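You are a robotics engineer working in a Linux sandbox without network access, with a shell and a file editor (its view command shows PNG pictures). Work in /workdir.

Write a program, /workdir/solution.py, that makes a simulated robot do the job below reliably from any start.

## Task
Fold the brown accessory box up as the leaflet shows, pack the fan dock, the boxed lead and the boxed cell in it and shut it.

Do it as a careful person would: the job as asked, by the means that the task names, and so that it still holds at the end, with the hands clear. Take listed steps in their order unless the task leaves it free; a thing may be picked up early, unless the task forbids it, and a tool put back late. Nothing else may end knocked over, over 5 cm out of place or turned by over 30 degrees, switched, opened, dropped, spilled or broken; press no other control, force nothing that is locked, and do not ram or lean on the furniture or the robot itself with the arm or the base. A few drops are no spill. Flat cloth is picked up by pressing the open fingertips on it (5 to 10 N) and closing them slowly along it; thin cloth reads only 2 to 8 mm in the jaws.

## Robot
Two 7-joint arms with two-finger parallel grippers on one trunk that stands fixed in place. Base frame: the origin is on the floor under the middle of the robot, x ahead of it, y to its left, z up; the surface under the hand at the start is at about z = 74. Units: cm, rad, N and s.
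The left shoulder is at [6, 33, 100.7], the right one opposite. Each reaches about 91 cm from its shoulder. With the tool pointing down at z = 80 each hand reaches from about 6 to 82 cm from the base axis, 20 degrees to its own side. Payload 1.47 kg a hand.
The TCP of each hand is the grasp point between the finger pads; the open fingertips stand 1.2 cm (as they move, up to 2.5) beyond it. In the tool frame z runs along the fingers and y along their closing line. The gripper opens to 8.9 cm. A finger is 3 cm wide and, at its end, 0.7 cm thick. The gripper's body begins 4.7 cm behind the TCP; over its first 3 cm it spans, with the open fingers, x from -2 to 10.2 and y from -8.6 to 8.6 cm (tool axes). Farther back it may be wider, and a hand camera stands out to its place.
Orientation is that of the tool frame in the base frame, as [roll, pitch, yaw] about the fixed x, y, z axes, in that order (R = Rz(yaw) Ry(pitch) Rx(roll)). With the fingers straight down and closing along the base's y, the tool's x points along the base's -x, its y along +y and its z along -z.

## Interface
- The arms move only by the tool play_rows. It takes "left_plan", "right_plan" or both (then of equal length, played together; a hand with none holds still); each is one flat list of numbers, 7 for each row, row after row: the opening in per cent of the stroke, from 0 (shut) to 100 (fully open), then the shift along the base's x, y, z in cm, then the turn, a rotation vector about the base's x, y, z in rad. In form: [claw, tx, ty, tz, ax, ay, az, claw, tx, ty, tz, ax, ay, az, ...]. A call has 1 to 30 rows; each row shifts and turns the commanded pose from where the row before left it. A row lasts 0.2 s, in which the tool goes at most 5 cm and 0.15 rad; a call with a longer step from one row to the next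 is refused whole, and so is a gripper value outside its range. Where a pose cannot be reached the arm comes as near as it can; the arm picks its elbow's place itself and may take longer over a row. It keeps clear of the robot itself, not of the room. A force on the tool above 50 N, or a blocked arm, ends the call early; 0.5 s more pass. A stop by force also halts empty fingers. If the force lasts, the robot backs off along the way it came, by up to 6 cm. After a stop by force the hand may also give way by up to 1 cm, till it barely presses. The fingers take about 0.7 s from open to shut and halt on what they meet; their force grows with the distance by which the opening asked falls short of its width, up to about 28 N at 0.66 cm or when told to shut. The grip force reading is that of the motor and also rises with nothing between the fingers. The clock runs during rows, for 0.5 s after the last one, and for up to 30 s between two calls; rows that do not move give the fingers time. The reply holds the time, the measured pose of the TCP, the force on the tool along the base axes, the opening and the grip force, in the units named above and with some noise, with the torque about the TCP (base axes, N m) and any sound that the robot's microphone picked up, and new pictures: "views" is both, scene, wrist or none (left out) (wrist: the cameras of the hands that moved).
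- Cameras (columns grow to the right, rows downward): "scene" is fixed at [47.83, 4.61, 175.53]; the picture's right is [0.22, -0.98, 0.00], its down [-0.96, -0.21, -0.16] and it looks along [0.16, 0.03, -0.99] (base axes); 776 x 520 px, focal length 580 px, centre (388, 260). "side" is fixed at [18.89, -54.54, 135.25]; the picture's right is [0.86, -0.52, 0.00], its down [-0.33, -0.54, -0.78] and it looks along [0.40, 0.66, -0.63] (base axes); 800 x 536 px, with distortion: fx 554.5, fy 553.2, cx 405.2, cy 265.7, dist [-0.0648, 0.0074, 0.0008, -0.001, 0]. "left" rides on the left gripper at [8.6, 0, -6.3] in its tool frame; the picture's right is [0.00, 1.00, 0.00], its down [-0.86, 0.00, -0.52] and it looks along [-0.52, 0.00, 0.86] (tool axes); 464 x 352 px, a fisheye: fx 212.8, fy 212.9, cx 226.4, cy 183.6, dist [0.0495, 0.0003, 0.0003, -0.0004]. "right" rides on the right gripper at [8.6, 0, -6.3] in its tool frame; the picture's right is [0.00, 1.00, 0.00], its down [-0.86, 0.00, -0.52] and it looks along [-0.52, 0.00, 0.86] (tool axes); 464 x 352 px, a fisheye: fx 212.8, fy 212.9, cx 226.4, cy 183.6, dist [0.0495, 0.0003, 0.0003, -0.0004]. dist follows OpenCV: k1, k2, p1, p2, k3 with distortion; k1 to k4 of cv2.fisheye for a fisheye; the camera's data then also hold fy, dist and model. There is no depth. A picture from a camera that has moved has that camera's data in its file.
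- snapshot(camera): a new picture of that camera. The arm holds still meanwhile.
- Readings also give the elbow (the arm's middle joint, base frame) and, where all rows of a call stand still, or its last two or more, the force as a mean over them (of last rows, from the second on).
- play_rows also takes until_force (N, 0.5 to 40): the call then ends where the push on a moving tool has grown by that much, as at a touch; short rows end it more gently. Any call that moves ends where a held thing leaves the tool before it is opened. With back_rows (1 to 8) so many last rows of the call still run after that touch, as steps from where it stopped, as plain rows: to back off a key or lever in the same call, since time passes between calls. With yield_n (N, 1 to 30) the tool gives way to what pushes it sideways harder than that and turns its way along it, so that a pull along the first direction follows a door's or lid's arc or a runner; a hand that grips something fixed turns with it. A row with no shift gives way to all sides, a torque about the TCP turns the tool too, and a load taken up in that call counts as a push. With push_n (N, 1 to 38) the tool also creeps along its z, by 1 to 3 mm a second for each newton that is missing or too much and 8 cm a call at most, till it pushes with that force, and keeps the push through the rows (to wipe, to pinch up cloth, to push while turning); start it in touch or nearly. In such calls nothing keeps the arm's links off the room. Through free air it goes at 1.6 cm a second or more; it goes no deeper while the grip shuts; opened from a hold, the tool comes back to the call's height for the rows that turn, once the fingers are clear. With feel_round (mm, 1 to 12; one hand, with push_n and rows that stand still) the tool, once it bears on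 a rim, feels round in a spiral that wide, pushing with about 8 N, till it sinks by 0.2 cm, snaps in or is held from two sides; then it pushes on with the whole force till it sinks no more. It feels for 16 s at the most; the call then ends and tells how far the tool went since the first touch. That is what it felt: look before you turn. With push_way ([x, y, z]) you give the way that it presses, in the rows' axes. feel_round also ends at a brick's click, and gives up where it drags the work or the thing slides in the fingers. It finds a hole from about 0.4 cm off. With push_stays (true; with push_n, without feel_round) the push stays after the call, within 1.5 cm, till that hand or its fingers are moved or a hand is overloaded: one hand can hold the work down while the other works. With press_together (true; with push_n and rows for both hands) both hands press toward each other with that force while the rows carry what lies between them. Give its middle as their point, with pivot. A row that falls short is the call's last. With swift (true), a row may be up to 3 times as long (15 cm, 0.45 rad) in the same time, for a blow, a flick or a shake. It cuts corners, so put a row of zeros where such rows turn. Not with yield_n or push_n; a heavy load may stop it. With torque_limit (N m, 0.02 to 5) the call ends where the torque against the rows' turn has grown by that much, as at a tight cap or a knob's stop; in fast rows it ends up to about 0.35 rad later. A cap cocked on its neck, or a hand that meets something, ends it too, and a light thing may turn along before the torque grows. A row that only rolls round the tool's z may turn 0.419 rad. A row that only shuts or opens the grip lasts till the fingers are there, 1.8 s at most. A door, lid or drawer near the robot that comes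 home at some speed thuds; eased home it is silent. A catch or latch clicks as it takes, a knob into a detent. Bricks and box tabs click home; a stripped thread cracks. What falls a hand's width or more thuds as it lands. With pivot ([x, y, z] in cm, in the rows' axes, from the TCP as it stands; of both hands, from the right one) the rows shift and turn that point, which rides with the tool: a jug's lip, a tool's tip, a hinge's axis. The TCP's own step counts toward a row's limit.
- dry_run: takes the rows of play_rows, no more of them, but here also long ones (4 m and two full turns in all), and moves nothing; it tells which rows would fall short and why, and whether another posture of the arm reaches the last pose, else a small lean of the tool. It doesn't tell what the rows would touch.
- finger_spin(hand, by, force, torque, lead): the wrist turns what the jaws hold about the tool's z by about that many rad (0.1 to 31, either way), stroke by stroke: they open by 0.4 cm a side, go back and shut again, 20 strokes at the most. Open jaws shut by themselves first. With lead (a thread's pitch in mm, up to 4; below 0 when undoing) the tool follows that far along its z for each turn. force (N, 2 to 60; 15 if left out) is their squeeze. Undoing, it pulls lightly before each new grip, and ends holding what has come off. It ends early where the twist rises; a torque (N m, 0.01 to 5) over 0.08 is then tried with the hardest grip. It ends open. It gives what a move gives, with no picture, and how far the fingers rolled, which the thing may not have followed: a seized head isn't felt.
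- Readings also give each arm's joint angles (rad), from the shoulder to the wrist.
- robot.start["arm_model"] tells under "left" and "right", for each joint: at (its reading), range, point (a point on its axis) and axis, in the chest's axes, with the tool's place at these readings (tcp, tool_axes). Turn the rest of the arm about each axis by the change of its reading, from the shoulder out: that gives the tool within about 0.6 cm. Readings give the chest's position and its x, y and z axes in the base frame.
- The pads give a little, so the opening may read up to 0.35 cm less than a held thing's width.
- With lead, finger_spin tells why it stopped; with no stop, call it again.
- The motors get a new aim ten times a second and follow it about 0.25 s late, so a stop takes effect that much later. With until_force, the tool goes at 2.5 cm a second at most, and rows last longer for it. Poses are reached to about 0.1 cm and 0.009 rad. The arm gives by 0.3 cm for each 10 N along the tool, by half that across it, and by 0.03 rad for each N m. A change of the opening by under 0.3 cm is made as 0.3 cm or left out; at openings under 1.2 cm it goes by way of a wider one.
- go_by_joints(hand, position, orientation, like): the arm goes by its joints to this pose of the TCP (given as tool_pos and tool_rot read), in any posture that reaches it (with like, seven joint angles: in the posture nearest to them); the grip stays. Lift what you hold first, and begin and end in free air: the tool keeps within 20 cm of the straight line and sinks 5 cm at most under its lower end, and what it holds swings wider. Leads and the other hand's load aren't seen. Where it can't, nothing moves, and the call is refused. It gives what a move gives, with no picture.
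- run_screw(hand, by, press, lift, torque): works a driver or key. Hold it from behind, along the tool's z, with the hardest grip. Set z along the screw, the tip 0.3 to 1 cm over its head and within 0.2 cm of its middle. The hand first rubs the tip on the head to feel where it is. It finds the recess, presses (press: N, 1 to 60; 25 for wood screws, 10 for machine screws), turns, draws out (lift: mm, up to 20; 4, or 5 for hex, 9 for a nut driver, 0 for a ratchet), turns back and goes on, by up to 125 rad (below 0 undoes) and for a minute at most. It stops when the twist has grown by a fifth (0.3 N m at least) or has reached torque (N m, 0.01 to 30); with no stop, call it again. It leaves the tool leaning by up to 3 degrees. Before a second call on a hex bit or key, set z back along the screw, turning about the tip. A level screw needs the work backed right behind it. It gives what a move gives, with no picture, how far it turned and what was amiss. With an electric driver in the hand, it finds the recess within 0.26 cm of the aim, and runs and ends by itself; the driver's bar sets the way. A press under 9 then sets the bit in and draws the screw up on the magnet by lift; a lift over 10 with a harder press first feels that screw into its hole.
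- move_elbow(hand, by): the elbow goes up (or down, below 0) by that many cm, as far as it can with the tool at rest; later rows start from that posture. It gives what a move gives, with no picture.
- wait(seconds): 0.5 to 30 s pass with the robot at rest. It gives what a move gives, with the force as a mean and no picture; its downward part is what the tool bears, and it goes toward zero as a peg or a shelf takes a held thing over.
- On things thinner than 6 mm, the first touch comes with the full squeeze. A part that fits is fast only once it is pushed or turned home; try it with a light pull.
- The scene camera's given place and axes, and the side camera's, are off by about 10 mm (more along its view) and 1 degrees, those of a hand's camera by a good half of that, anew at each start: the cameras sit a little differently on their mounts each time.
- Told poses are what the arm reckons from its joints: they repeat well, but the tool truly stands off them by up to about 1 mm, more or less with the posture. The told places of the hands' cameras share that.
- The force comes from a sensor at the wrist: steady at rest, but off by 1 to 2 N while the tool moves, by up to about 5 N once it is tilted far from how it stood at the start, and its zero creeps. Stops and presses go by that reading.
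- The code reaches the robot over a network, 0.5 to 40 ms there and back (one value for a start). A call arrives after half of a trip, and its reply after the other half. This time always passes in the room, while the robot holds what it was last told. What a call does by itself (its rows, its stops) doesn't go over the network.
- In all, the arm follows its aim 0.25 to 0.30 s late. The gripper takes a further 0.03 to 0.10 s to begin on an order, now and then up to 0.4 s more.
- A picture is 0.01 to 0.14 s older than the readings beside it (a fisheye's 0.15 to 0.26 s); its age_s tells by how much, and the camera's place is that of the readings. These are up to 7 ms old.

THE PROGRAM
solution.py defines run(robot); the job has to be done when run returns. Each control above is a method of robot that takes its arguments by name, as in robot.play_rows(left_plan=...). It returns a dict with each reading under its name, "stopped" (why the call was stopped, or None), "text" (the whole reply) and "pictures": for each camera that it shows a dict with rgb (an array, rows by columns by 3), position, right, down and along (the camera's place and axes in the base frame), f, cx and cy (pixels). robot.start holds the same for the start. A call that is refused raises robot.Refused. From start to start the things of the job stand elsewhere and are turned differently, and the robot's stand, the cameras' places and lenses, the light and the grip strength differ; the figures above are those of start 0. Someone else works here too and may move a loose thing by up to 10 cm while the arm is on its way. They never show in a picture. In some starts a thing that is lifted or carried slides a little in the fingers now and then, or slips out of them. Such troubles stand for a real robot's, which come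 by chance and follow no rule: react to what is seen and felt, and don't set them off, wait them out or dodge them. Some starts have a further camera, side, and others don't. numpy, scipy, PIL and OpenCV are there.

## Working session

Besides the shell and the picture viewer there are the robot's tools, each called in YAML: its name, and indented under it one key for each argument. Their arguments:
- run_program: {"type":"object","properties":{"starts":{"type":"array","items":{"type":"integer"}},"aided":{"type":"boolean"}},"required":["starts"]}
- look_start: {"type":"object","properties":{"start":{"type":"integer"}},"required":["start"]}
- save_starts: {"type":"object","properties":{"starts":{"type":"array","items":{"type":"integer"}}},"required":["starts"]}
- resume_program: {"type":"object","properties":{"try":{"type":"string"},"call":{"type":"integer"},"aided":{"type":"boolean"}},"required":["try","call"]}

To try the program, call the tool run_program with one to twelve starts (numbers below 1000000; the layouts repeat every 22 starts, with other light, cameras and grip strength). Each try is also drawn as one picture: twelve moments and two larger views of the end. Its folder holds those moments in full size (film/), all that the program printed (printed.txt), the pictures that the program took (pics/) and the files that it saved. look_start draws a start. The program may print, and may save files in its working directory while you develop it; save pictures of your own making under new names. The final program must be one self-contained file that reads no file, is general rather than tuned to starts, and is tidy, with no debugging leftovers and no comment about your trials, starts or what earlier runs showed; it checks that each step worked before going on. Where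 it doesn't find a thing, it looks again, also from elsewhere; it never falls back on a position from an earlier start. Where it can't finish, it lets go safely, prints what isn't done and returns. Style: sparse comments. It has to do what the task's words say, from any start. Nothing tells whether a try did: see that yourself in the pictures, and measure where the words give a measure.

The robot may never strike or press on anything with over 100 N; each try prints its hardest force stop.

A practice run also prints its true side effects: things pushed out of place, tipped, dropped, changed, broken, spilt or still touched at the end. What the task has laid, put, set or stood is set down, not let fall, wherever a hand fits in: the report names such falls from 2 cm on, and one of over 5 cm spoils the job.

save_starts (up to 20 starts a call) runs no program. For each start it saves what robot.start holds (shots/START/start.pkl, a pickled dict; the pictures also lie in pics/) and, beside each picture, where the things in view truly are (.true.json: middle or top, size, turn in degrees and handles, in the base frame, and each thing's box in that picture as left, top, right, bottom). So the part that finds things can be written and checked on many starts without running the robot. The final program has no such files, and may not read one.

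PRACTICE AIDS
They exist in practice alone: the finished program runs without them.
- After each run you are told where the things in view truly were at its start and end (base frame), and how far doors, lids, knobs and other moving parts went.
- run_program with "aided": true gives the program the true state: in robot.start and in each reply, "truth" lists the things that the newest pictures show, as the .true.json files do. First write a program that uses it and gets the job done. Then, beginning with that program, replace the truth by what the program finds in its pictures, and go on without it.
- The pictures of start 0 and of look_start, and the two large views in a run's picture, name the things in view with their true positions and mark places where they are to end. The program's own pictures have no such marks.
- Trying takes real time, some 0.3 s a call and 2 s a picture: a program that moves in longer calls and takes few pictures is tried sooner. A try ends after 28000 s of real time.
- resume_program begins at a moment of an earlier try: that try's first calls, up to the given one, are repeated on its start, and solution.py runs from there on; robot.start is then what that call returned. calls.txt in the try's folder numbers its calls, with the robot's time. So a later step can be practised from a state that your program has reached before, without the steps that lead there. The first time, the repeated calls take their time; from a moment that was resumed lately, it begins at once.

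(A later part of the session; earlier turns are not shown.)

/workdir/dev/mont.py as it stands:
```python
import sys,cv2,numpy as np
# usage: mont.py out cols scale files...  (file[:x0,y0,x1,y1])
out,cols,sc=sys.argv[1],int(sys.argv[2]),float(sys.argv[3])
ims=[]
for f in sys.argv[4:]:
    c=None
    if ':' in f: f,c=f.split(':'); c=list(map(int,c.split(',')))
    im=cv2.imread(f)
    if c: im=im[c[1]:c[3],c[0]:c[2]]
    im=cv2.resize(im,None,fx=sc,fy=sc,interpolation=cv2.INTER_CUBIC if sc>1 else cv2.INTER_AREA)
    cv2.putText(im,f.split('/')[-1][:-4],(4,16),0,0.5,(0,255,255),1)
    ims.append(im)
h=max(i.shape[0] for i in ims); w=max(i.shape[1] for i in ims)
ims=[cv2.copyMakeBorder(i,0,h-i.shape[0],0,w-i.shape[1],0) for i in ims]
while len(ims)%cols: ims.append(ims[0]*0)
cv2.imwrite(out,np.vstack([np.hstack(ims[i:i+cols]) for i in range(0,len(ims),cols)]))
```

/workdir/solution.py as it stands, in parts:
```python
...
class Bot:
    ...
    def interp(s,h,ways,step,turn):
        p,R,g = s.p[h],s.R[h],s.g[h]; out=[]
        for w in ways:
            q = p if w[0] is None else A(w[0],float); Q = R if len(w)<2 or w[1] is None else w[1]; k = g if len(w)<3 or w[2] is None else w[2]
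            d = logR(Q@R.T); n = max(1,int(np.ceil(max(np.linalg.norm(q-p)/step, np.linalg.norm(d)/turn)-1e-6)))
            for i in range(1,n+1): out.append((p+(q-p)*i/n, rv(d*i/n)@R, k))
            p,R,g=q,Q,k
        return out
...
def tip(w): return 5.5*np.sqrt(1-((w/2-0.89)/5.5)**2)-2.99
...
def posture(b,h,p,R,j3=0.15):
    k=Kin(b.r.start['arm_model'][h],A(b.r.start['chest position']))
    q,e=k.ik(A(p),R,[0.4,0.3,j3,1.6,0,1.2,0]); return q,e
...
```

```bash
cd /workdir
cat > dev/ortho.py <<'E'
import pickle,cv2,numpy as np
def project(P,c):
    d=P-c['position']; x,y,z=d@c['right'],d@c['down'],d@c['along']
    fy=c.get('fy',c['f']); m=c.get('model')
    if m=='fisheye':
        r=np.hypot(x,y)+1e-9; t=np.arctan2(r,z); k=c['dist']; t2=t*t
        s=t*(1+t2*(k[0]+t2*(k[1]+t2*(k[2]+t2*k[3]))))/r; u,v=x*s,y*s
    else:
        u,v=x/z,y/z
        if m:
            k=c['dist']; r2=u*u+v*v; s=1+r2*(k[0]+r2*(k[1]+r2*k[4]))
            u,v=u*s+2*k[2]*u*v+k[3]*(r2+2*u*u),v*s+k[2]*(r2+2*v*v)+2*k[3]*u*v
    return np.stack([c['f']*u+c['cx'],fy*v+c['cy']],-1)
if __name__=='__main__':
    ims=[]; S=3
    xs=115-np.arange(95*S)/S; ys=62-np.arange(125*S)/S
    X,Y=np.meshgrid(xs,ys,indexing='ij'); P=np.stack([X,Y,X*0+74],-1)
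    for i in range(22):
        s=pickle.load(open(f'shots/{i}/start.pkl','rb')); c=s['pictures']['scene']
        uv=project(P,c).astype(np.float32)
        im=cv2.remap(c['rgb'][:,:,::-1].copy(),uv[...,0],uv[...,1],cv2.INTER_LINEAR)
        for x in (40,60,80): im[int((115-x)*S),::4]=(0,255,255)
        for y in (-40,-20,0,20,40): im[::4,int((62-y)*S)]=(0,255,255)
        cv2.putText(im,str(i),(5,25),0,0.9,(0,0,255),2); ims.append(im)
    ims+=[ims[0]*0]*3
    cv2.imwrite('tmp/a.png',np.vstack([np.hstack(ims[r*5:r*5+5]) for r in range(5)]))
E
python3 dev/ortho.py
```

```text
(no output)
```

View /workdir/tmp/a.png

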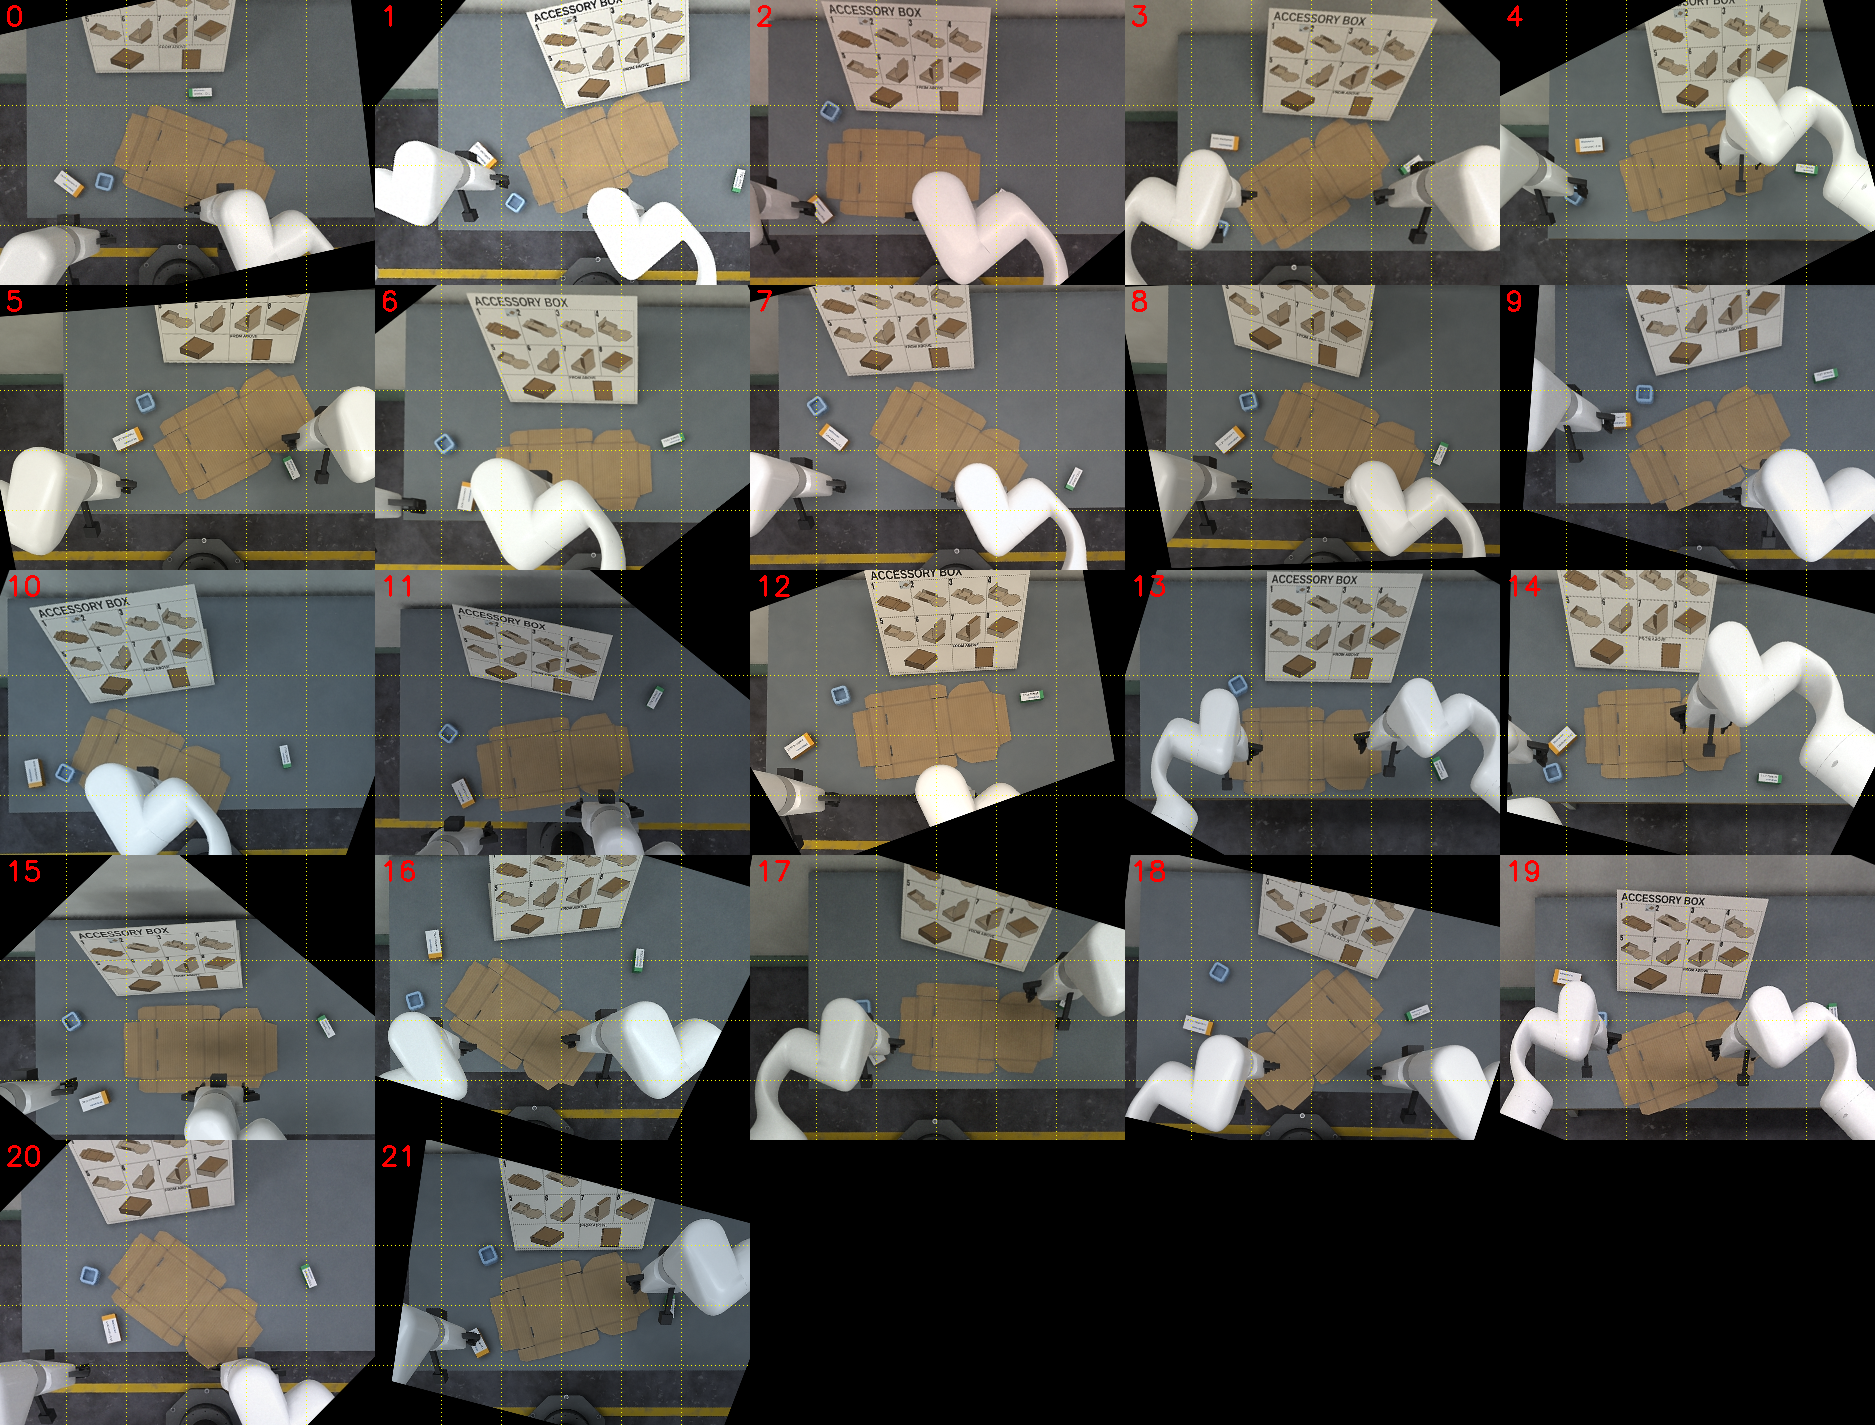

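```bash
cd /workdir
cat > dev/core.py <<'E'
import numpy as np
from scipy.spatial.transform import Rotation

HANDS = ("left", "right")
STROKE = 8.87
FINGER = 0.7
X, Y, Z = np.eye(3)


class Failed(Exception):
    pass


def vec(*v):
    return np.array(v, float)


def unit(v):
    return v / np.linalg.norm(v)


def turn(axis, degrees):
    return Rotation.from_rotvec(np.radians(degrees) * np.asarray(axis, float)).as_matrix()


def rotvec(R):
    return Rotation.from_matrix(R).as_rotvec()


def sin(degrees):
    return np.sin(np.radians(degrees))


def cos(degrees):
    return np.cos(np.radians(degrees))


def tip_reach(width):
    """How far the fingertips stand beyond the TCP at this opening."""
    return np.sqrt(5.5 ** 2 - (width / 2 - 0.89) ** 2) - 2.99


def attitude(camera, lean=0.0, toward=X):
    """Fingers down, the wrist leaning `toward`, the hand camera on the side `camera`."""
    R = np.column_stack([camera, np.cross(-Z, camera), -Z])
    return turn(unit(np.cross(Z, toward)), lean) @ R


class Pose:
    """A hand's pose, given by the point midway between its fingertips."""

    def __init__(self, tip, R, width=0.0):
        self.tip, self.R, self.width = np.array(tip, float), R, width

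    @property
    def tcp(self):
        return self.tip - self.R[:, 2] * tip_reach(self.width)

    def shifted(self, by):
        return Pose(self.tip + by, self.R, self.width)

    def opened(self, width):
        return Pose(self.tip, self.R, width)


class Chain:
    """Kinematics of one arm."""

    def __init__(self, model, chest):
        self.at, self.range = np.array(model["at"]), np.array(model["range"])
        self.points = np.array(model["point"]) + chest
        self.axes = np.array([unit(np.array(a)) for a in model["axis"]])
        self.tcp = np.array(model["tcp"]) + chest
        self.R = Rotation.from_matrix(np.array(model["tool_axes"]).T).as_matrix()

    def forward(self, q):
        R, t, points, axes = np.eye(3), np.zeros(3), [], []
        steps = Rotation.from_rotvec(self.axes * (q - self.at)[:, None]).as_matrix()
        for point, axis, step in zip(self.points, self.axes, steps):
            points.append(R @ point + t)
            axes.append(R @ axis)
            t, R = t + R @ (point - step @ point), R @ step
        return R @ self.tcp + t, R @ self.R, np.array(points), np.array(axes)

    def solve(self, pose):
        """Joint angles with the elbow up and out, or None if out of reach."""
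        q, free = vec(0.4, 0.3, 0.15, 1.6, 0, 1.2, 0), [0, 1, 3, 4, 5, 6]
        for _ in range(80):
            p, R, points, axes = self.forward(q)
            miss = np.r_[pose.tcp - p, 30 * rotvec(pose.R @ R.T)]
            if np.linalg.norm(miss) < 0.05:
                q[6] = (q[6] + np.pi) % (2 * np.pi) - np.pi
                return q
            J = np.vstack([np.cross(axes, p - points).T, 30 * axes.T])[:, free]
            step = np.linalg.solve(J.T @ J + np.eye(6), J.T @ miss)
            q[free] += step * min(1, 0.5 / np.abs(step).max())
        return None


class Arms:
    """Plays poses on the robot and keeps track of what was commanded."""

    def __init__(self, robot):
        self.robot, self.reply = robot, robot.start
        chest = np.array(robot.start["chest position"])
        self.chain = {h: Chain(robot.start["arm_model"][h], chest) for h in HANDS}
        self.aim = {}
        for h in HANDS:
            self.aim[h] = self.pose(h, self.width(h) if self.width(h) > 0.2 else 0.0)

    def width(self, hand):
        return min(STROKE, max(0.0, self.reply[hand + "_grip_width"]))

    def force(self, hand):
        return np.array(self.reply[hand + "_contact_force"])

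    def joints(self, hand):
        return np.array(self.reply[hand + "_joint angles"])

    def pose(self, hand, width=None):
        """The measured pose."""
        width = self.aim[hand].width if width is None else width
        R = Rotation.from_euler("xyz", self.reply[hand + "_tool_rot"]).as_matrix()
        return Pose(self.reply[hand + "_tool_pos"] + R[:, 2] * tip_reach(width), R, width)

    def rows(self, hand, poses, step, swing):
        last, out = self.aim[hand], []
        for pose in poses:
            spin = rotvec(pose.R @ last.R.T)
            way = max(np.linalg.norm(pose.tip - last.tip), np.linalg.norm(pose.tcp - last.tcp))
            n = max(1, int(np.ceil(max(way / step, np.linalg.norm(spin) / swing) - 1e-6)))
            for k in np.arange(1, n + 1) / n:
                R = Rotation.from_rotvec(spin * k).as_matrix() @ last.R
                out.append(Pose(last.tip + k * (pose.tip - last.tip), R, last.width + k * (pose.width - last.width)))
            last = pose
        return out

    def play(self, paths, step=3.5, swing=0.14, **options):
        """Runs each hand through its poses; False if the robot stopped on the way."""
        rows = {h: self.rows(h, path, step, swing) for h, path in paths.items()}
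        count = max(len(r) for r in rows.values())
        for first in range(0, count, 30):
            plans = {h + "_plan": [] for h in rows}
            for h, r in rows.items():
                for i in range(first, min(count, first + 30)):
                    pose, last = r[min(i, len(r) - 1)], self.aim[h]
                    row = [min(100, 100 * pose.width / STROKE), *(pose.tcp - last.tcp), *rotvec(pose.R @ last.R.T)]
                    plans[h + "_plan"] += [float(v) for v in row]
                    self.aim[h] = pose
            self.reply = self.robot.play_rows(**plans, **options)
            if self.reply["stopped"] or "push_n" in options:
                for h in rows:
                    self.aim[h] = self.pose(h)
            if self.reply["stopped"]:
                return False
        return True

    def move(self, hand, *poses, **options):
        return self.play({hand: poses}, **options)

    def shift(self, hand, by, **options):
        return self.move(hand, self.aim[hand].shifted(by), **options)

    def grip(self, hand, width):
        aim = self.aim[hand]
        pose = Pose(aim.tcp + aim.R[:, 2] * tip_reach(width), aim.R, width)
        self.move(hand, pose, pose)

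    def swing_to(self, hand, pose):
        """Goes to a pose in free air, ending in the preferred posture."""
        q = self.chain[hand].solve(pose)
        if q is None:
            raise Failed("a place is out of the %s hand's reach" % hand)
        if abs(pose.width - self.aim[hand].width) > 0.05:
            self.grip(hand, pose.width)
        self.reply = self.robot.go_by_joints(
            hand=hand, position=pose.tcp.tolist(),
            orientation=Rotation.from_matrix(pose.R).as_euler("xyz").tolist(), like=q.tolist())
        self.aim[hand] = self.pose(hand)
E
cat > dev/fold.py <<'E'


CARD = 0.3
SIDE_X, WALL = 9.65, 4.9
FRONT_Y, BACK_Y = 8.15, -8.15
EAR_Y, EAR = 7.75, 5.5
ROLL_TOP, INNER = 0.72, 4.6
LID, FLAP = 15.3, 4.0
WING_X, WING = 9.2, 3.8


class Frame:
    """The box's axes: y toward the front wall, x across it away from the robot, z = 0 on the table."""

    def __init__(self, origin, heading):
        self.origin, self.heading = np.array(origin, float), heading
        self.y = vec(cos(heading), sin(heading), 0)
        self.x = np.cross(self.y, Z) * (1 if self.y[1] >= 0 else -1)
        self.axes = np.column_stack([self.x, self.y, Z])

    def at(self, x, y, z=0.0):
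        return self.origin + self.axes @ vec(x, y, z)

    def local(self, point):
        return (point - self.origin) @ self.axes


class Job:
    def __init__(self, robot):
        self.arms = Arms(robot)
        self.table = 74.0

    def set_box(self, box):
        self.box = box
        self.front, self.back = HANDS if box.y[1] >= 0 else HANDS[::-1]

    def outward(self, hand):
        return self.box.y if hand == self.front else -self.box.y

    def rise(self, hand, height=15.0):
        aim = self.arms.aim[hand]
        if aim.tip[2] < self.table + height - 0.5:
            self.arms.shift(hand, Z * (self.table + height - aim.tip[2]))

    def travel(self, hand, pose, height=15.0):
        """Goes over everything to a point straight above the pose."""
        self.rise(hand, height)
        self.arms.swing_to(hand, pose.shifted(Z * max(0, self.table + height - pose.tip[2])))

    def park(self, hand):
        spot = self.box.at(-4, 0, 20) + 26 * self.outward(hand)
        self.travel(hand, Pose(spot, attitude(self.outward(hand))))

    def hold(self, hand, x, y, force=30.0, lean=20.0):
        """Presses the card onto the table and stays there."""
        out = self.outward(hand)
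        pose = Pose(self.box.at(x, y, CARD + 1.5 * sin(lean) + 0.3), attitude(out, lean, out))
        if np.linalg.norm(rotvec(pose.R @ self.arms.aim[hand].R.T)) < 0.2 and self.arms.aim[hand].tip[2] < self.table + 2:
            self.arms.move(hand, self.arms.aim[hand].shifted(1.5 * Z), pose.shifted(Z), pose, step=2)
        else:
            self.travel(hand, pose)
            self.arms.move(hand, pose.shifted(Z), pose)
        self.arms.move(hand, *[pose] * 6, push_n=force, push_stays=True, push_way=[0, 0, -1])

    def prise(self, hand, crease, out, length, camera, angle, preload=1.15):
        """Lifts a flat panel by the friction of a fingertip on its edge; returns where its crease was felt."""
        arms, R = self.arms, attitude(camera)

        def at(d, z):
            return Pose(crease + out * (d + FINGER) + Z * z, R)

        self.travel(hand, at(length + 1.0, 0.6))
        arms.move(hand, at(length + 1.0, 0.6))
        arms.move(hand, at(length + 1.0, -0.5), step=0.12, until_force=4)
        floor = arms.pose(hand).tip[2] - crease[2]
        arms.move(hand, at(length + 0.9, floor - 0.2))
        arms.move(hand, at(length - 1.8, floor - 0.2), step=0.2, until_force=9)
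        felt = (arms.pose(hand).tip - crease) @ out - FINGER - length
        log("prise floor %.2f felt %.2f" % (floor, felt), arms.force(hand))
        crease = crease + out * (felt - 0.1)
        path = [at(length - k * preload, floor - 0.2) for k in (0.1, 0.4, 0.7, 1, 1)]
        for a in np.arange(2.0, angle + 1, 2.5):
            r = length - preload * (1 - 0.35 * sin(a))
            path.append(at(r * cos(a), floor + r * sin(a) + 0.2 * cos(a) * min(1, a / 6)))
        arms.move(hand, *path)
        log(" top", arms.force(hand), self.box.local(arms.pose(hand).tip))
        loaded = np.linalg.norm(arms.force(hand)) > 2.5
        note("prised")
        arms.move(hand, at((length + 0.6) * cos(angle), (length + 0.6) * sin(angle)),
                  at(length + 1.2, (length + 0.6) * sin(angle)), step=1.2)
        return crease, loaded

    def sweep(self, hand, crease, out, length, camera, angle, dwell=0):
        """Takes a raised panel on with the face of an upright finger and bends it over to the angle."""
        arms, R = self.arms, attitude(camera)

        def at(d, z):
            return Pose(crease + out * (d + FINGER) + Z * z, R)

        arms.move(hand, at(length + 1.2, 0.5))
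        path = []
        for a in np.arange(20.0, angle + 0.1, 5.0).tolist() + [angle]:
            r = length - np.interp(a, [20, 60, 90], [0.8, 0.5, 0.9])
            below = np.interp(a, [20, 60, 90], [1.0, 0.8, 0.0])
            path.append(at(r * cos(a) + CARD / 2 * sin(a), CARD / 2 + r * sin(a) - CARD / 2 * cos(a) - below))
        arms.move(hand, *path, step=0.6)
        if dwell:
            arms.robot.wait(seconds=dwell)
        log(" swept", arms.force(hand))
        note("swept")
        back = [at((length + 0.8) * cos(a), (length + 0.8) * sin(a)) for a in np.arange(angle, 89, -12.0)]
        arms.move(hand, *back, at(1.5, length + 2), step=1.5)

    def raise_side(self, sign, dwell=0):
        self.hold(self.back, -3.0 * sign, -2.0)
        look(self)
        crease, out = self.box.at(sign * SIDE_X, 2.0), sign * self.box.x
        crease, ok = self.prise(self.front, crease, out, WALL, self.box.y, 55)
        note("released")
        self.sweep(self.front, crease, out, WALL, self.box.y, 140, dwell)
        note("side")

    def fold_ear(self, hand, sign, end, angle=140):
        """Turns an ear in about its upright crease."""
        box, arms = self.box, self.arms
        R = attitude(end * box.y)
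        path = []
        for a in np.arange(-15.0, angle + 0.1, 7.5).tolist() + [angle]:
            along = vec(-sign * sin(a), end * cos(a), 0)
            normal = vec(sign * cos(a), end * sin(a), 0)
            corner = vec(1.0 * np.sign(normal[0]), 1.5 * np.sign(normal[1]), 0) * np.minimum(1, 4 * abs(normal))
            p = vec(sign * SIDE_X, end * EAR_Y, 1.0) + 3.8 * along + CARD / 2 * normal + corner
            path.append(Pose(box.at(*p), R))
        self.travel(hand, path[0], 9.0)
        arms.move(hand, path[0])
        arms.move(hand, *path, step=0.8)
        log(" ear", arms.force(hand))
        note("ear held")
        arms.move(hand, *path[-2:-9:-1], path[-8].shifted(6 * Z), step=2)
        note("ear")
E
cat > dev/aid.py <<'E'


np.set_printoptions(precision=2, suppress=True, linewidth=200)
TRUE = {}
SHORT = {"right side": "nS", "left side": "fS", "right front ear": "nFE", "left front ear": "fFE", "right back ear": "nBE", "left back ear": "fBE",
         "front wall": "FW", "wall top": "WT", "inner wall": "IW", "back wall": "BW", "lid": "LID", "lid flap": "FL", "right lid wing": "nW", "left lid wing": "fW"}
ROBOT = [None]
CAMS = ["left", "right"]


def log(*a):
    print(*a)


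def truth(cams=None):
    seen = {}
    for c in cams or CAMS:
        for t in ROBOT[0].snapshot(camera=c).get("truth") or []:
            seen[t["name"].replace("brown accessory box", "").strip() or "box"] = t
    TRUE.update(seen)
    return seen


def note(tag, cams=None):
    s = truth(cams)
    b = s.get("box")
    print("  [%s]" % tag, b and (b["centre"], b["yaw"], b["tilt"]), " ".join("%s=%.0f" % (v, s[k]["now"]) for k, v in SHORT.items() if k in s and abs(s[k]["now"]) > 0.5))


def look(job):
    s = truth()
    if "box" not in s:
        s = truth(["side", "scene"])
    b = s["box"]
    heading = b["yaw"] + 270.0
    if "right side" in s and "left side" in s:
        d = np.array(s["left side"]["pivot"]) - s["right side"]["pivot"]
        h = np.degrees(np.arctan2(d[1], d[0])) + 90
        heading += np.clip((h - heading + 180) % 360 - 180, -0.5, 0.5)
    job.set_box(Frame([b["centre"][0], b["centre"][1], 74.0], heading))


class Spy:
    def __init__(self, robot):
        self.r = robot
        self.start = robot.start
        self.Refused = robot.Refused
        if "arm_model" not in self.start:
            self.start["arm_model"] = MODEL

    def __getattr__(self, name):
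        def call(**kw):
            rep = getattr(self.r, name)(**kw)
            x = [l for l in rep["text"].split("\n") if not l.startswith(("left", "right", "chest", "t:")) and "as much as was asked" not in l]
            if x and name != "snapshot":
                print("NOTE", name, [l[:220] for l in x])
            return rep
        return call


def begin(robot):
    robot = ROBOT[0] = Spy(robot)
    job = Job(robot)
    look(job)
    return job
E
python3 - <<'E'
import pickle
s=pickle.load(open('/workdir/shots/0/start.pkl','rb'))
open('/workdir/dev/aid.py','a').write('\n\nMODEL = '+repr(s['arm_model'])+'\n')
E
cat > dev/mk.sh <<'E'
#!/bin/bash
cd /workdir; cat dev/core.py dev/fold.py dev/aid.py "$1" > solution.py; python3 -c "import ast;ast.parse(open('solution.py').read())"
E
chmod +x dev/mk.sh; cat > dev/m1.py <<'E'
def run(robot):
    j=begin(robot)
    j.park(j.front); j.park(j.back)
    j.raise_side(1,0)
    j.raise_side(-1,10)
    j.hold(j.back,0,-2); look(j)
    j.fold_ear(j.front,1,1); j.fold_ear(j.front,-1,1)
    j.park(j.front); note('end',['side','scene','left','right'])
E
dev/mk.sh dev/m1.py
```

```text
(no output)
```

run_program:
  starts: [6]
  aided: true

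```text
start 6: the program ran to its end; ended at 116 s after 81 calls; force stops 2, the hardest at 68 N; side effects: ac box is still touched; picture: runs/014_start6/film.png
truly, at the start (base frame, cm): brown accessory box middle [52.9, 2.4, 74.1], turned -177.0 degrees; fan dock middle [61.7, 37.5, 75.0], turned 128.0 degrees; brown accessory box inside top [52.9, 2.2, 74.3], turned -177.0 degrees; boxed lead middle [44.6, 30.1, 74.9], turned 170.0 degrees; boxed cell middle [63.6, -37.1, 75.0], turned 110.0 degrees; brown accessory box right back ear middle [41.3, -8.8, 74.1], turned to 0.0 degrees (shut 90.0, open 0.0); brown accessory box right side middle [40.8, 1.7, 74.1], turned to 0.0 degrees (shut 90.0, open 0.0); brown accessory box right lid wing middle [42.9, -19.2, 74.1], turned to 0.0 degrees (shut 90.0, open 0.0); brown accessory box back wall middle [53.4, -8.2, 74.1], turned to -0.0 degrees (shut 90.0, open 0.0); brown accessory box right front ear middle [40.2, 12.5, 74.1], turned to -0.0 degrees (shut 90.0, open 0.0); brown accessory box inner wall middle [52.0, 18.5, 74.1], turned to -0.0 degrees (shut 90.0, open 0.0); brown accessory box wall top middle [52.2, 15.8, 74.1], turned to -0.0 degrees (shut 90.0, open 0.0); brown accessory box lid middle [53.9, -18.3, 74.1], turned to 0.0 degrees (shut 90.0, open 0.0); brown accessory box front wall middle [52.3, 13.0, 74.1], turned to -0.0 degrees (shut 90.0, open 0.0); brown accessory box lid flap middle [54.4, -28.0, 74.1], turned to 0.0 degrees (shut 90.0, open 0.0); brown accessory box left back ear middle [65.5, -7.6, 74.1], turned to 0.0 degrees (shut 90.0, open 0.0)
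truly, at the end (base frame, cm): brown accessory box middle [53.1, 2.5, 74.1], turned -176.0 degrees; fan dock middle [61.7, 37.5, 75.0], turned 128.0 degrees; brown accessory box inside top [53.1, 2.4, 74.3], turned -176.0 degrees; boxed lead middle [44.6, 30.1, 74.9], turned 170.0 degrees; boxed cell middle [63.6, -37.1, 75.0], turned 110.0 degrees; brown accessory box back wall middle [53.8, -8.1, 74.1], turned to 0.0 degrees (shut 90.0, open 0.0); brown accessory box left side middle [63.6, 3.2, 76.5], turned to 70.3 degrees (shut 90.0, open 0.0); brown accessory box left back ear middle [64.3, -7.3, 76.4], turned to -0.9 degrees (shut 90.0, open 0.0); brown accessory box right side middle [41.0, 1.8, 74.2], turned to 0.1 degrees (shut 90.0, open 0.0); brown accessory box front wall middle [52.4, 13.2, 74.2], turned to 0.1 degrees (shut 90.0, open 0.0); brown accessory box right back ear middle [41.7, -8.8, 74.2], turned to 0.2 degrees (shut 90.0, open 0.0); brown accessory box wall top middle [52.3, 15.9, 74.2], turned to -0.4 degrees (shut 90.0, open 0.0); brown accessory box left front ear middle [62.8, 13.9, 76.5], turned to 1.2 degrees (shut 90.0, open 0.0); brown accessory box lid middle [54.5, -18.1, 74.2], turned to -0.0 degrees (shut 90.0, open 0.0); brown accessory box right front ear middle [40.4, 12.5, 74.2], turned to 0.0 degrees (shut 90.0, open 0.0); brown accessory box inner wall middle [52.1, 18.7, 74.2], turned to 1.2 degrees (shut 90.0, open 0.0)
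truly, parts that move: brown accessory box right back ear turns from 90 (shut) to 0 (open) degrees: 0 at the start, 0 to 0.2 on the way, 0.2 at the end; brown accessory box right side turns from 90 (shut) to 0 (open) degrees: 0 at the start, 0 to 0.1 on the way, 0.1 at the end; brown accessory box right lid wing turns from 90 (shut) to 0 (open) degrees: 0 at the start, 0 to 0 on the way, 0 at the end; brown accessory box back wall turns from 90 (shut) to 0 (open) degrees: -0 at the start, -0 to 0.2 on the way, 0 at the end; brown accessory box right front ear turns from 90 (shut) to 0 (open) degrees: -0 at the start, -0 to -0 on the way, 0 at the end; brown accessory box inner wall turns from 90 (shut) to 0 (open) degrees: -0 at the start, -0 to 1.2 on the way, 1.2 at the end; brown accessory box wall top turns from 90 (shut) to 0 (open) degrees: -0 at the start, -0.4 to -0 on the way, -0.4 at the end; brown accessory box lid turns from 90 (shut) to 0 (open) degrees: 0 at the start, -0.2 to 0 on the way, -0 at the end
prise floor 0.06 felt -0.06 [2.7 0.7 3.1]
 top [10.3  1.5  5.7] [13.18  2.21  3.84]
  [prised] ([52.8, 2.5, 74.1], -177.0, 0) fS=51
  [released] ([52.8, 2.5, 74.1], -177.0, 0) fS=22
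 swept [4.4 1.5 2.7]
  [swept] ([52.8, 2.5, 74.1], -177.0, 0) fS=135 fFE=-1 fBE=-1
  [side] ([52.8, 2.5, 74.1], -177.0, 0) fS=70 fFE=-1 fBE=-1
prise floor 0.04 felt 0.82 [2.  1.4 2.4]
 top [ 0.1  0.3 -0.3] [-13.54   2.     3.35]
  [prised] ([53.0, 2.5, 74.1], -176.0, 0) fS=70 fFE=-1 fBE=-1
  [released] ([53.0, 2.5, 74.1], -176.0, 0) fS=70 fFE=-1 fBE=-1
 swept [0.9 0.2 0.2]
  [swept] ([53.1, 2.6, 74.1], -176.0, 0) fS=70 fFE=-1 fBE=-1
  [side] ([53.1, 2.6, 74.1], -176.0, 0) fS=70 fFE=-1 fBE=-1
NOTE play_rows ['stops so far: 1, the hardest at 53 N', 'stopped in row 15 (left hand): the force on the tool passed its limit at 53 N (the readings are from after the stop); the commanded pose is now the measured one']
 ear [0.9 0.5 4.3]
  [ear held] ([53.1, 2.6, 74.1], -176.0, 0) fS=94 fFE=3 fBE=-1
NOTE play_rows ['stops so far: 2, the hardest at 68 N', 'stopped in row 5 (left hand): the force on the tool passed its limit at 68 N (the readings are from after the stop); the commanded pose is now the measured one']
  [ear] ([53.1, 2.5, 74.1], -176.0, 0) fS=99 fFE=1 fBE=-1 IW=1
NOTE play_rows ['stops so far: 2, the hardest at 68 N']
NOTE go_by_joints ['stops so far: 2, the hardest at 68 N']
NOTE play_rows ['stops so far: 2, the hardest at 68 N']
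NOTE play_rows ['stops so far: 2, the hardest at 68 N']
 ear [0.  0.2 0.3]
  [ear held] ([53.1, 2.5, 74.1], -176.0, 0) fS=70 fFE=1 fBE=-1 IW=1
NOTE play_rows ['stops so far: 2, the hardest at 68 N']
  [ear] ([53.1, 2.5, 74.1], -176.0, 0) fS=70 fFE=1 fBE=-1 IW=1
NOTE play_rows ['stops so far: 2, the hardest at 68 N']
NOTE go_by_joints ['stops so far: 2, the hardest at 68 N']
  [end] ([53.1, 2.5, 74.1], -176.0, 0) fS=70 fFE=1 fBE=-1 IW=1
```

```bash
cd /workdir; python3 - <<'E'
s=open('dev/aid.py').read()
s=s.replace('''            rep = getattr(self.r, name)(**kw)
''','''            self.n += 1
            rep = getattr(self.r, name)(**kw)
''').replace("        self.r = robot\n","        self.r = robot\n        self.n = 0\n")
s=s.replace('''"chest", "t:"))''','''"chest", "t:", "stops so far"))''')
s=s.replace('''print("  [%s]" % tag,''','''print("  [%s #%d]" % (tag, ROBOT[0].n),''')
open('dev/aid.py','w').write(s)
E
grep -n "" runs/014_start6/calls.txt | sed -n '20,36p' | cut -d: -f2 | tr '\n' ';'
cat > dev/m2.py <<'E'
def run(robot):
    j=begin(robot); j.arms.aim['left'].width=0
    crease,out=j.box.at(SIDE_X,2.0),j.box.x
    for ang,dw in ((140,0),(140,0),(140,3),(140,10),(146,0),(146,10)):
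        print(ang,dw)
        j.arms.move('left',Pose(crease+out*7+Z*7,attitude(j.box.y)))
        j.sweep('left',crease,out,WALL,j.box.y,ang,dw); note('free',['right'])
    robot.wait(seconds=30); note('30s')
E
dev/mk.sh dev/m2.py
```

```text
20 37.0 s play_rows;21 37.1 s snapshot;22 37.1 s snapshot;23 38.0 s play_rows;24 44.4 s play_rows;25 44.4 s snapshot;26 44.4 s snapshot;27 46.7 s play_rows;28 46.7 s snapshot;29 46.8 s snapshot;30 48.5 s play_rows;31 50.3 s play_rows;32 50.3 s snapshot;33 50.3 s snapshot;34 51.6 s play_rows;35 54.3 s go_by_joints;36 56.0 s play_rows;
```

resume_program:
  try: "014_start6"
  call: 29
  aided: true

```text
start 6: the program ran to its end; ended at 167 s after 50 calls; force stops 0; side effects: ac box is still touched; picture: runs/015_start6/film.png
truly, at the start (base frame, cm): brown accessory box middle [52.9, 2.4, 74.1], turned -177.0 degrees; fan dock middle [61.7, 37.5, 75.0], turned 128.0 degrees; brown accessory box inside top [52.9, 2.2, 74.3], turned -177.0 degrees; boxed lead middle [44.6, 30.1, 74.9], turned 170.0 degrees; boxed cell middle [63.6, -37.1, 75.0], turned 110.0 degrees; brown accessory box right back ear middle [41.3, -8.8, 74.1], turned to 0.0 degrees (shut 90.0, open 0.0); brown accessory box right side middle [40.8, 1.7, 74.1], turned to 0.0 degrees (shut 90.0, open 0.0); brown accessory box right lid wing middle [42.9, -19.2, 74.1], turned to 0.0 degrees (shut 90.0, open 0.0); brown accessory box back wall middle [53.4, -8.2, 74.1], turned to -0.0 degrees (shut 90.0, open 0.0); brown accessory box right front ear middle [40.2, 12.5, 74.1], turned to -0.0 degrees (shut 90.0, open 0.0); brown accessory box inner wall middle [52.0, 18.5, 74.1], turned to -0.0 degrees (shut 90.0, open 0.0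); brown accessory box wall top middle [52.2, 15.8, 74.1], turned to -0.0 degrees (shut 90.0, open 0.0); brown accessory box lid middle [53.9, -18.3, 74.1], turned to 0.0 degrees (shut 90.0, open 0.0); brown accessory box front wall middle [52.3, 13.0, 74.1], turned to -0.0 degrees (shut 90.0, open 0.0); brown accessory box lid flap middle [54.4, -28.0, 74.1], turned to 0.0 degrees (shut 90.0, open 0.0); brown accessory box left back ear middle [65.5, -7.6, 74.1], turned to 0.0 degrees (shut 90.0, open 0.0)
truly, at the end (base frame, cm): brown accessory box middle [53.1, 2.6, 74.1], turned -176.0 degrees; fan dock middle [61.7, 37.5, 75.0], turned 128.0 degrees; brown accessory box inside top [53.1, 2.5, 74.3], turned -176.0 degrees; boxed lead middle [44.6, 30.1, 74.9], turned 170.0 degrees; boxed cell middle [63.6, -37.1, 75.0], turned 110.0 degrees; brown accessory box left side middle [63.1, 3.3, 76.6], turned to 81.1 degrees (shut 90.0, open 0.0); brown accessory box back wall middle [53.8, -8.0, 74.2], turned to 0.2 degrees (shut 90.0, open 0.0); brown accessory box right side middle [41.0, 1.9, 74.2], turned to 0.2 degrees (shut 90.0, open 0.0); brown accessory box left front ear middle [62.4, 14.0, 76.6], turned to -0.6 degrees (shut 90.0, open 0.0); brown accessory box right back ear middle [41.7, -8.7, 74.2], turned to 0.2 degrees (shut 90.0, open 0.0); brown accessory box front wall middle [52.4, 13.2, 74.1], turned to -0.0 degrees (shut 90.0, open 0.0); brown accessory box left back ear middle [63.8, -7.3, 76.6], turned to -0.6 degrees (shut 90.0, open 0.0); brown accessory box right front ear middle [40.3, 12.6, 74.2], turned to -0.0 degrees (shut 90.0, open 0.0); brown accessory box wall top middle [52.2, 16.0, 74.2], turned to -0.0 degrees (shut 90.0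, open 0.0); brown accessory box lid middle [54.4, -18.0, 74.2], turned to -0.2 degrees (shut 90.0, open 0.0); brown accessory box inner wall middle [52.1, 18.8, 74.2], turned to -0.0 degrees (shut 90.0, open 0.0)
truly, parts that move: brown accessory box right back ear turns from 90 (shut) to 0 (open) degrees: 0 at the start, 0 to 0.2 on the way, 0.2 at the end; brown accessory box right side turns from 90 (shut) to 0 (open) degrees: 0 at the start, 0 to 0.2 on the way, 0.2 at the end; brown accessory box right lid wing turns from 90 (shut) to 0 (open) degrees: 0 at the start, 0 to 0 on the way, 0 at the end; brown accessory box back wall turns from 90 (shut) to 0 (open) degrees: -0 at the start, -0 to 0.2 on the way, 0.2 at the end; brown accessory box right front ear turns from 90 (shut) to 0 (open) degrees: -0 at the start, -0 to -0 on the way, -0 at the end; brown accessory box inner wall turns from 90 (shut) to 0 (open) degrees: -0 at the start, -0 to -0 on the way, -0 at the end; brown accessory box wall top turns from 90 (shut) to 0 (open) degrees: -0 at the start, -0 to -0 on the way, -0 at the end; brown accessory box lid turns from 90 (shut) to 0 (open) degrees: 0 at the start, -0.2 to 0 on the way, -0.2 at the end
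140 0
 swept [2.9 0.5 2.6]
  [swept #7] ([52.9, 2.5, 74.1], -177.0, 0) fS=135 fFE=-1 fBE=-1
  [free #9] ([52.9, 2.5, 74.1], -177.0, 0) fS=74 fFE=-1 fBE=-1
140 0
 swept [ 3.4 -0.1  2.4]
  [swept #14] ([52.9, 2.5, 74.1], -177.0, 0) fS=135 fFE=-1 fBE=-1
  [free #16] ([52.9, 2.5, 74.1], -177.0, 0) fS=76 fFE=-1 fBE=-1
140 3
 swept [2.4 0.5 3.6]
  [swept #22] ([52.9, 2.5, 74.1], -176.0, 0) fS=135 fFE=-1 fBE=-1
  [free #24] ([52.9, 2.5, 74.1], -176.0, 0) fS=79 fFE=-1 fBE=-1
140 10
 swept [2.3 0.8 3.3]
  [swept #30] ([53.0, 2.6, 74.1], -176.0, 0) fS=135 fFE=-1 fBE=-1
  [free #32] ([53.0, 2.6, 74.1], -176.0, 0) fS=80 fFE=-1 fBE=-1
146 0
 swept [3.3 1.  5. ]
  [swept #37] ([53.0, 2.6, 74.1], -176.0, 0) fS=136 fFE=-3 fBE=-3
  [free #39] ([53.0, 2.6, 74.1], -176.0, 0) fS=80
146 10
 swept [3.7 0.8 4.9]
  [swept #45] ([53.0, 2.6, 74.1], -176.0, 0) fS=137 fFE=-6 fBE=-6
  [free #47] ([53.0, 2.6, 74.1], -176.0, 0) fS=81 fFE=-1 fBE=-1
  [30s #49] ([53.1, 2.6, 74.1], -176.0, 0) fS=81 fFE=-1 fBE=-1
```

```bash
cd /workdir
python3 - <<'E'
s=open('dev/fold.py').read()
a=s.index('        arms.move(hand, at(length + 0.9, floor - 0.2))'); b=s.index('        log(" top"')
s=s[:a]+'''        arms.move(hand, at(length + 0.9, floor - 0.2))
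        d = length - 0.5
        for _ in range(5):
            arms.move(hand, at(d, floor - 0.2), step=0.35)
            felt = (arms.pose(hand).tip - crease) @ out - FINGER
            log("   push", round(d, 2), round(felt, 2), arms.force(hand))
            if felt - d > preload - 0.15:
                break
            d = felt - preload
        log("prise floor %.2f felt %.2f" % (floor, felt - length), arms.force(hand))
        crease = crease + out * (felt - length)
        path = []
        for a in np.arange(0.0, angle + 0.1, 12.5 / length):
            r = length - preload * (1 - 0.35 * sin(a))
            path.append(at(r * cos(a), floor + r * sin(a) + np.interp(a * length, [0, 30], [-0.15, 0.2]) * cos(a)))
        arms.move(hand, *path)
'''+s[b:]
s=s.replace("np.arange(-15.0, angle + 0.1, 7.5)","np.arange(-30.0, angle + 0.1, 7.5)")
s=s.replace("""        arms.move(hand, path[0])
        arms.move(hand, *path, step=0.8)
""","""        if not arms.move(hand, path[0], until_force=8):
            raise Failed("no room beside an ear")
        arms.move(hand, *path, step=0.8)
        arms.robot.wait(seconds=dwell)
""").replace("def fold_ear(self, hand, sign, end, angle=140):","def fold_ear(self, hand, sign, end, angle=140, dwell=3):")
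s+='''
    def roll_pose(self, s, z, lean, width, x=0.0):
        """The inner finger's tip at s inside the front crease and height z."""
        box = self.box
        across = -box.y * cos(lean) + Z * sin(lean)
        return Pose(box.at(x, FRONT_Y - s, z) - across * width / 2, attitude(box.x, lean, box.y), width)

    def roll_front(self):
        box, arms, hand = self.box, self.arms, self.front
        crease, ok = self.prise(hand, box.at(0, FRONT_Y), box.y, WALL + ROLL_TOP + INNER, box.x, 50, 0.8)
        note("released")
        look(self)
        at = self.roll_pose
        arms.move(hand, at(-12.5, 6, 45, 0), at(-12.0, 1.6, 45, 0), at(-9.2, 1.6, 45, 0), step=2)
        path = [at(-9.0 * cos(a) - 0.5, 9.0 * sin(a), 45, np.interp(a, [35, 75], [0, 5])) for a in np.arange(15, 91, 7.5)]
        arms.move(hand, *path, step=1.0)
        log("up", arms.force(hand)); note("front up")
        for b in np.arange(10, 181, 10):
            s = ROLL_TOP * sin(b / 2) + 3.7 * sin(b) - CARD / 2 * cos(b) - np.interp(b, [0, 45], [0.5, 0])
            z = CARD / 2 + WALL + ROLL_TOP * cos(b / 2) + 3.7 * cos(b) + CARD / 2 * sin(b)
            lean = np.interp(b, [40, 90, 120], [45, 25, 0])
            width = (s + CARD / 2) / cos(lean) if b >= 70 else 5.0
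            arms.move(hand, at(s, z, lean, width), step=0.5, swing=0.07)
            if b % 20 == 0 or b > 140:
                log(b, round(width, 2), arms.width(hand), arms.force(hand), end="")
                note("roll")
        arms.grip(hand, 0.3)
        log("squeeze", arms.width(hand), arms.force(hand)); note("squeezed")
        arms.grip(hand, 3.0)
        note("opened")
        self.rise(hand)
        note("risen")
'''
s=s.replace("self.sweep(self.front, crease, out, WALL, self.box.y, 140, dwell)","self.sweep(self.front, crease, out, WALL, self.box.y, 142, dwell)")
open('dev/fold.py','w').write(s)
E
cat > dev/m1.py <<'E'
def run(robot):
    j=begin(robot)
    j.park(j.front); j.park(j.back)
    j.raise_side(1,12)
    j.raise_side(-1,12)
    j.park(j.back); j.hold(j.front,0,2); look(j)
    j.fold_ear(j.back,1,-1); j.fold_ear(j.back,-1,-1,150)
    j.park(j.front); j.hold(j.back,0,-3.5); look(j)
    j.fold_ear(j.front,1,1); j.fold_ear(j.front,-1,1,150)
    note('ears',['side','scene','left','right'])
E
dev/mk.sh dev/m1.py
```

```text
(no output)
```

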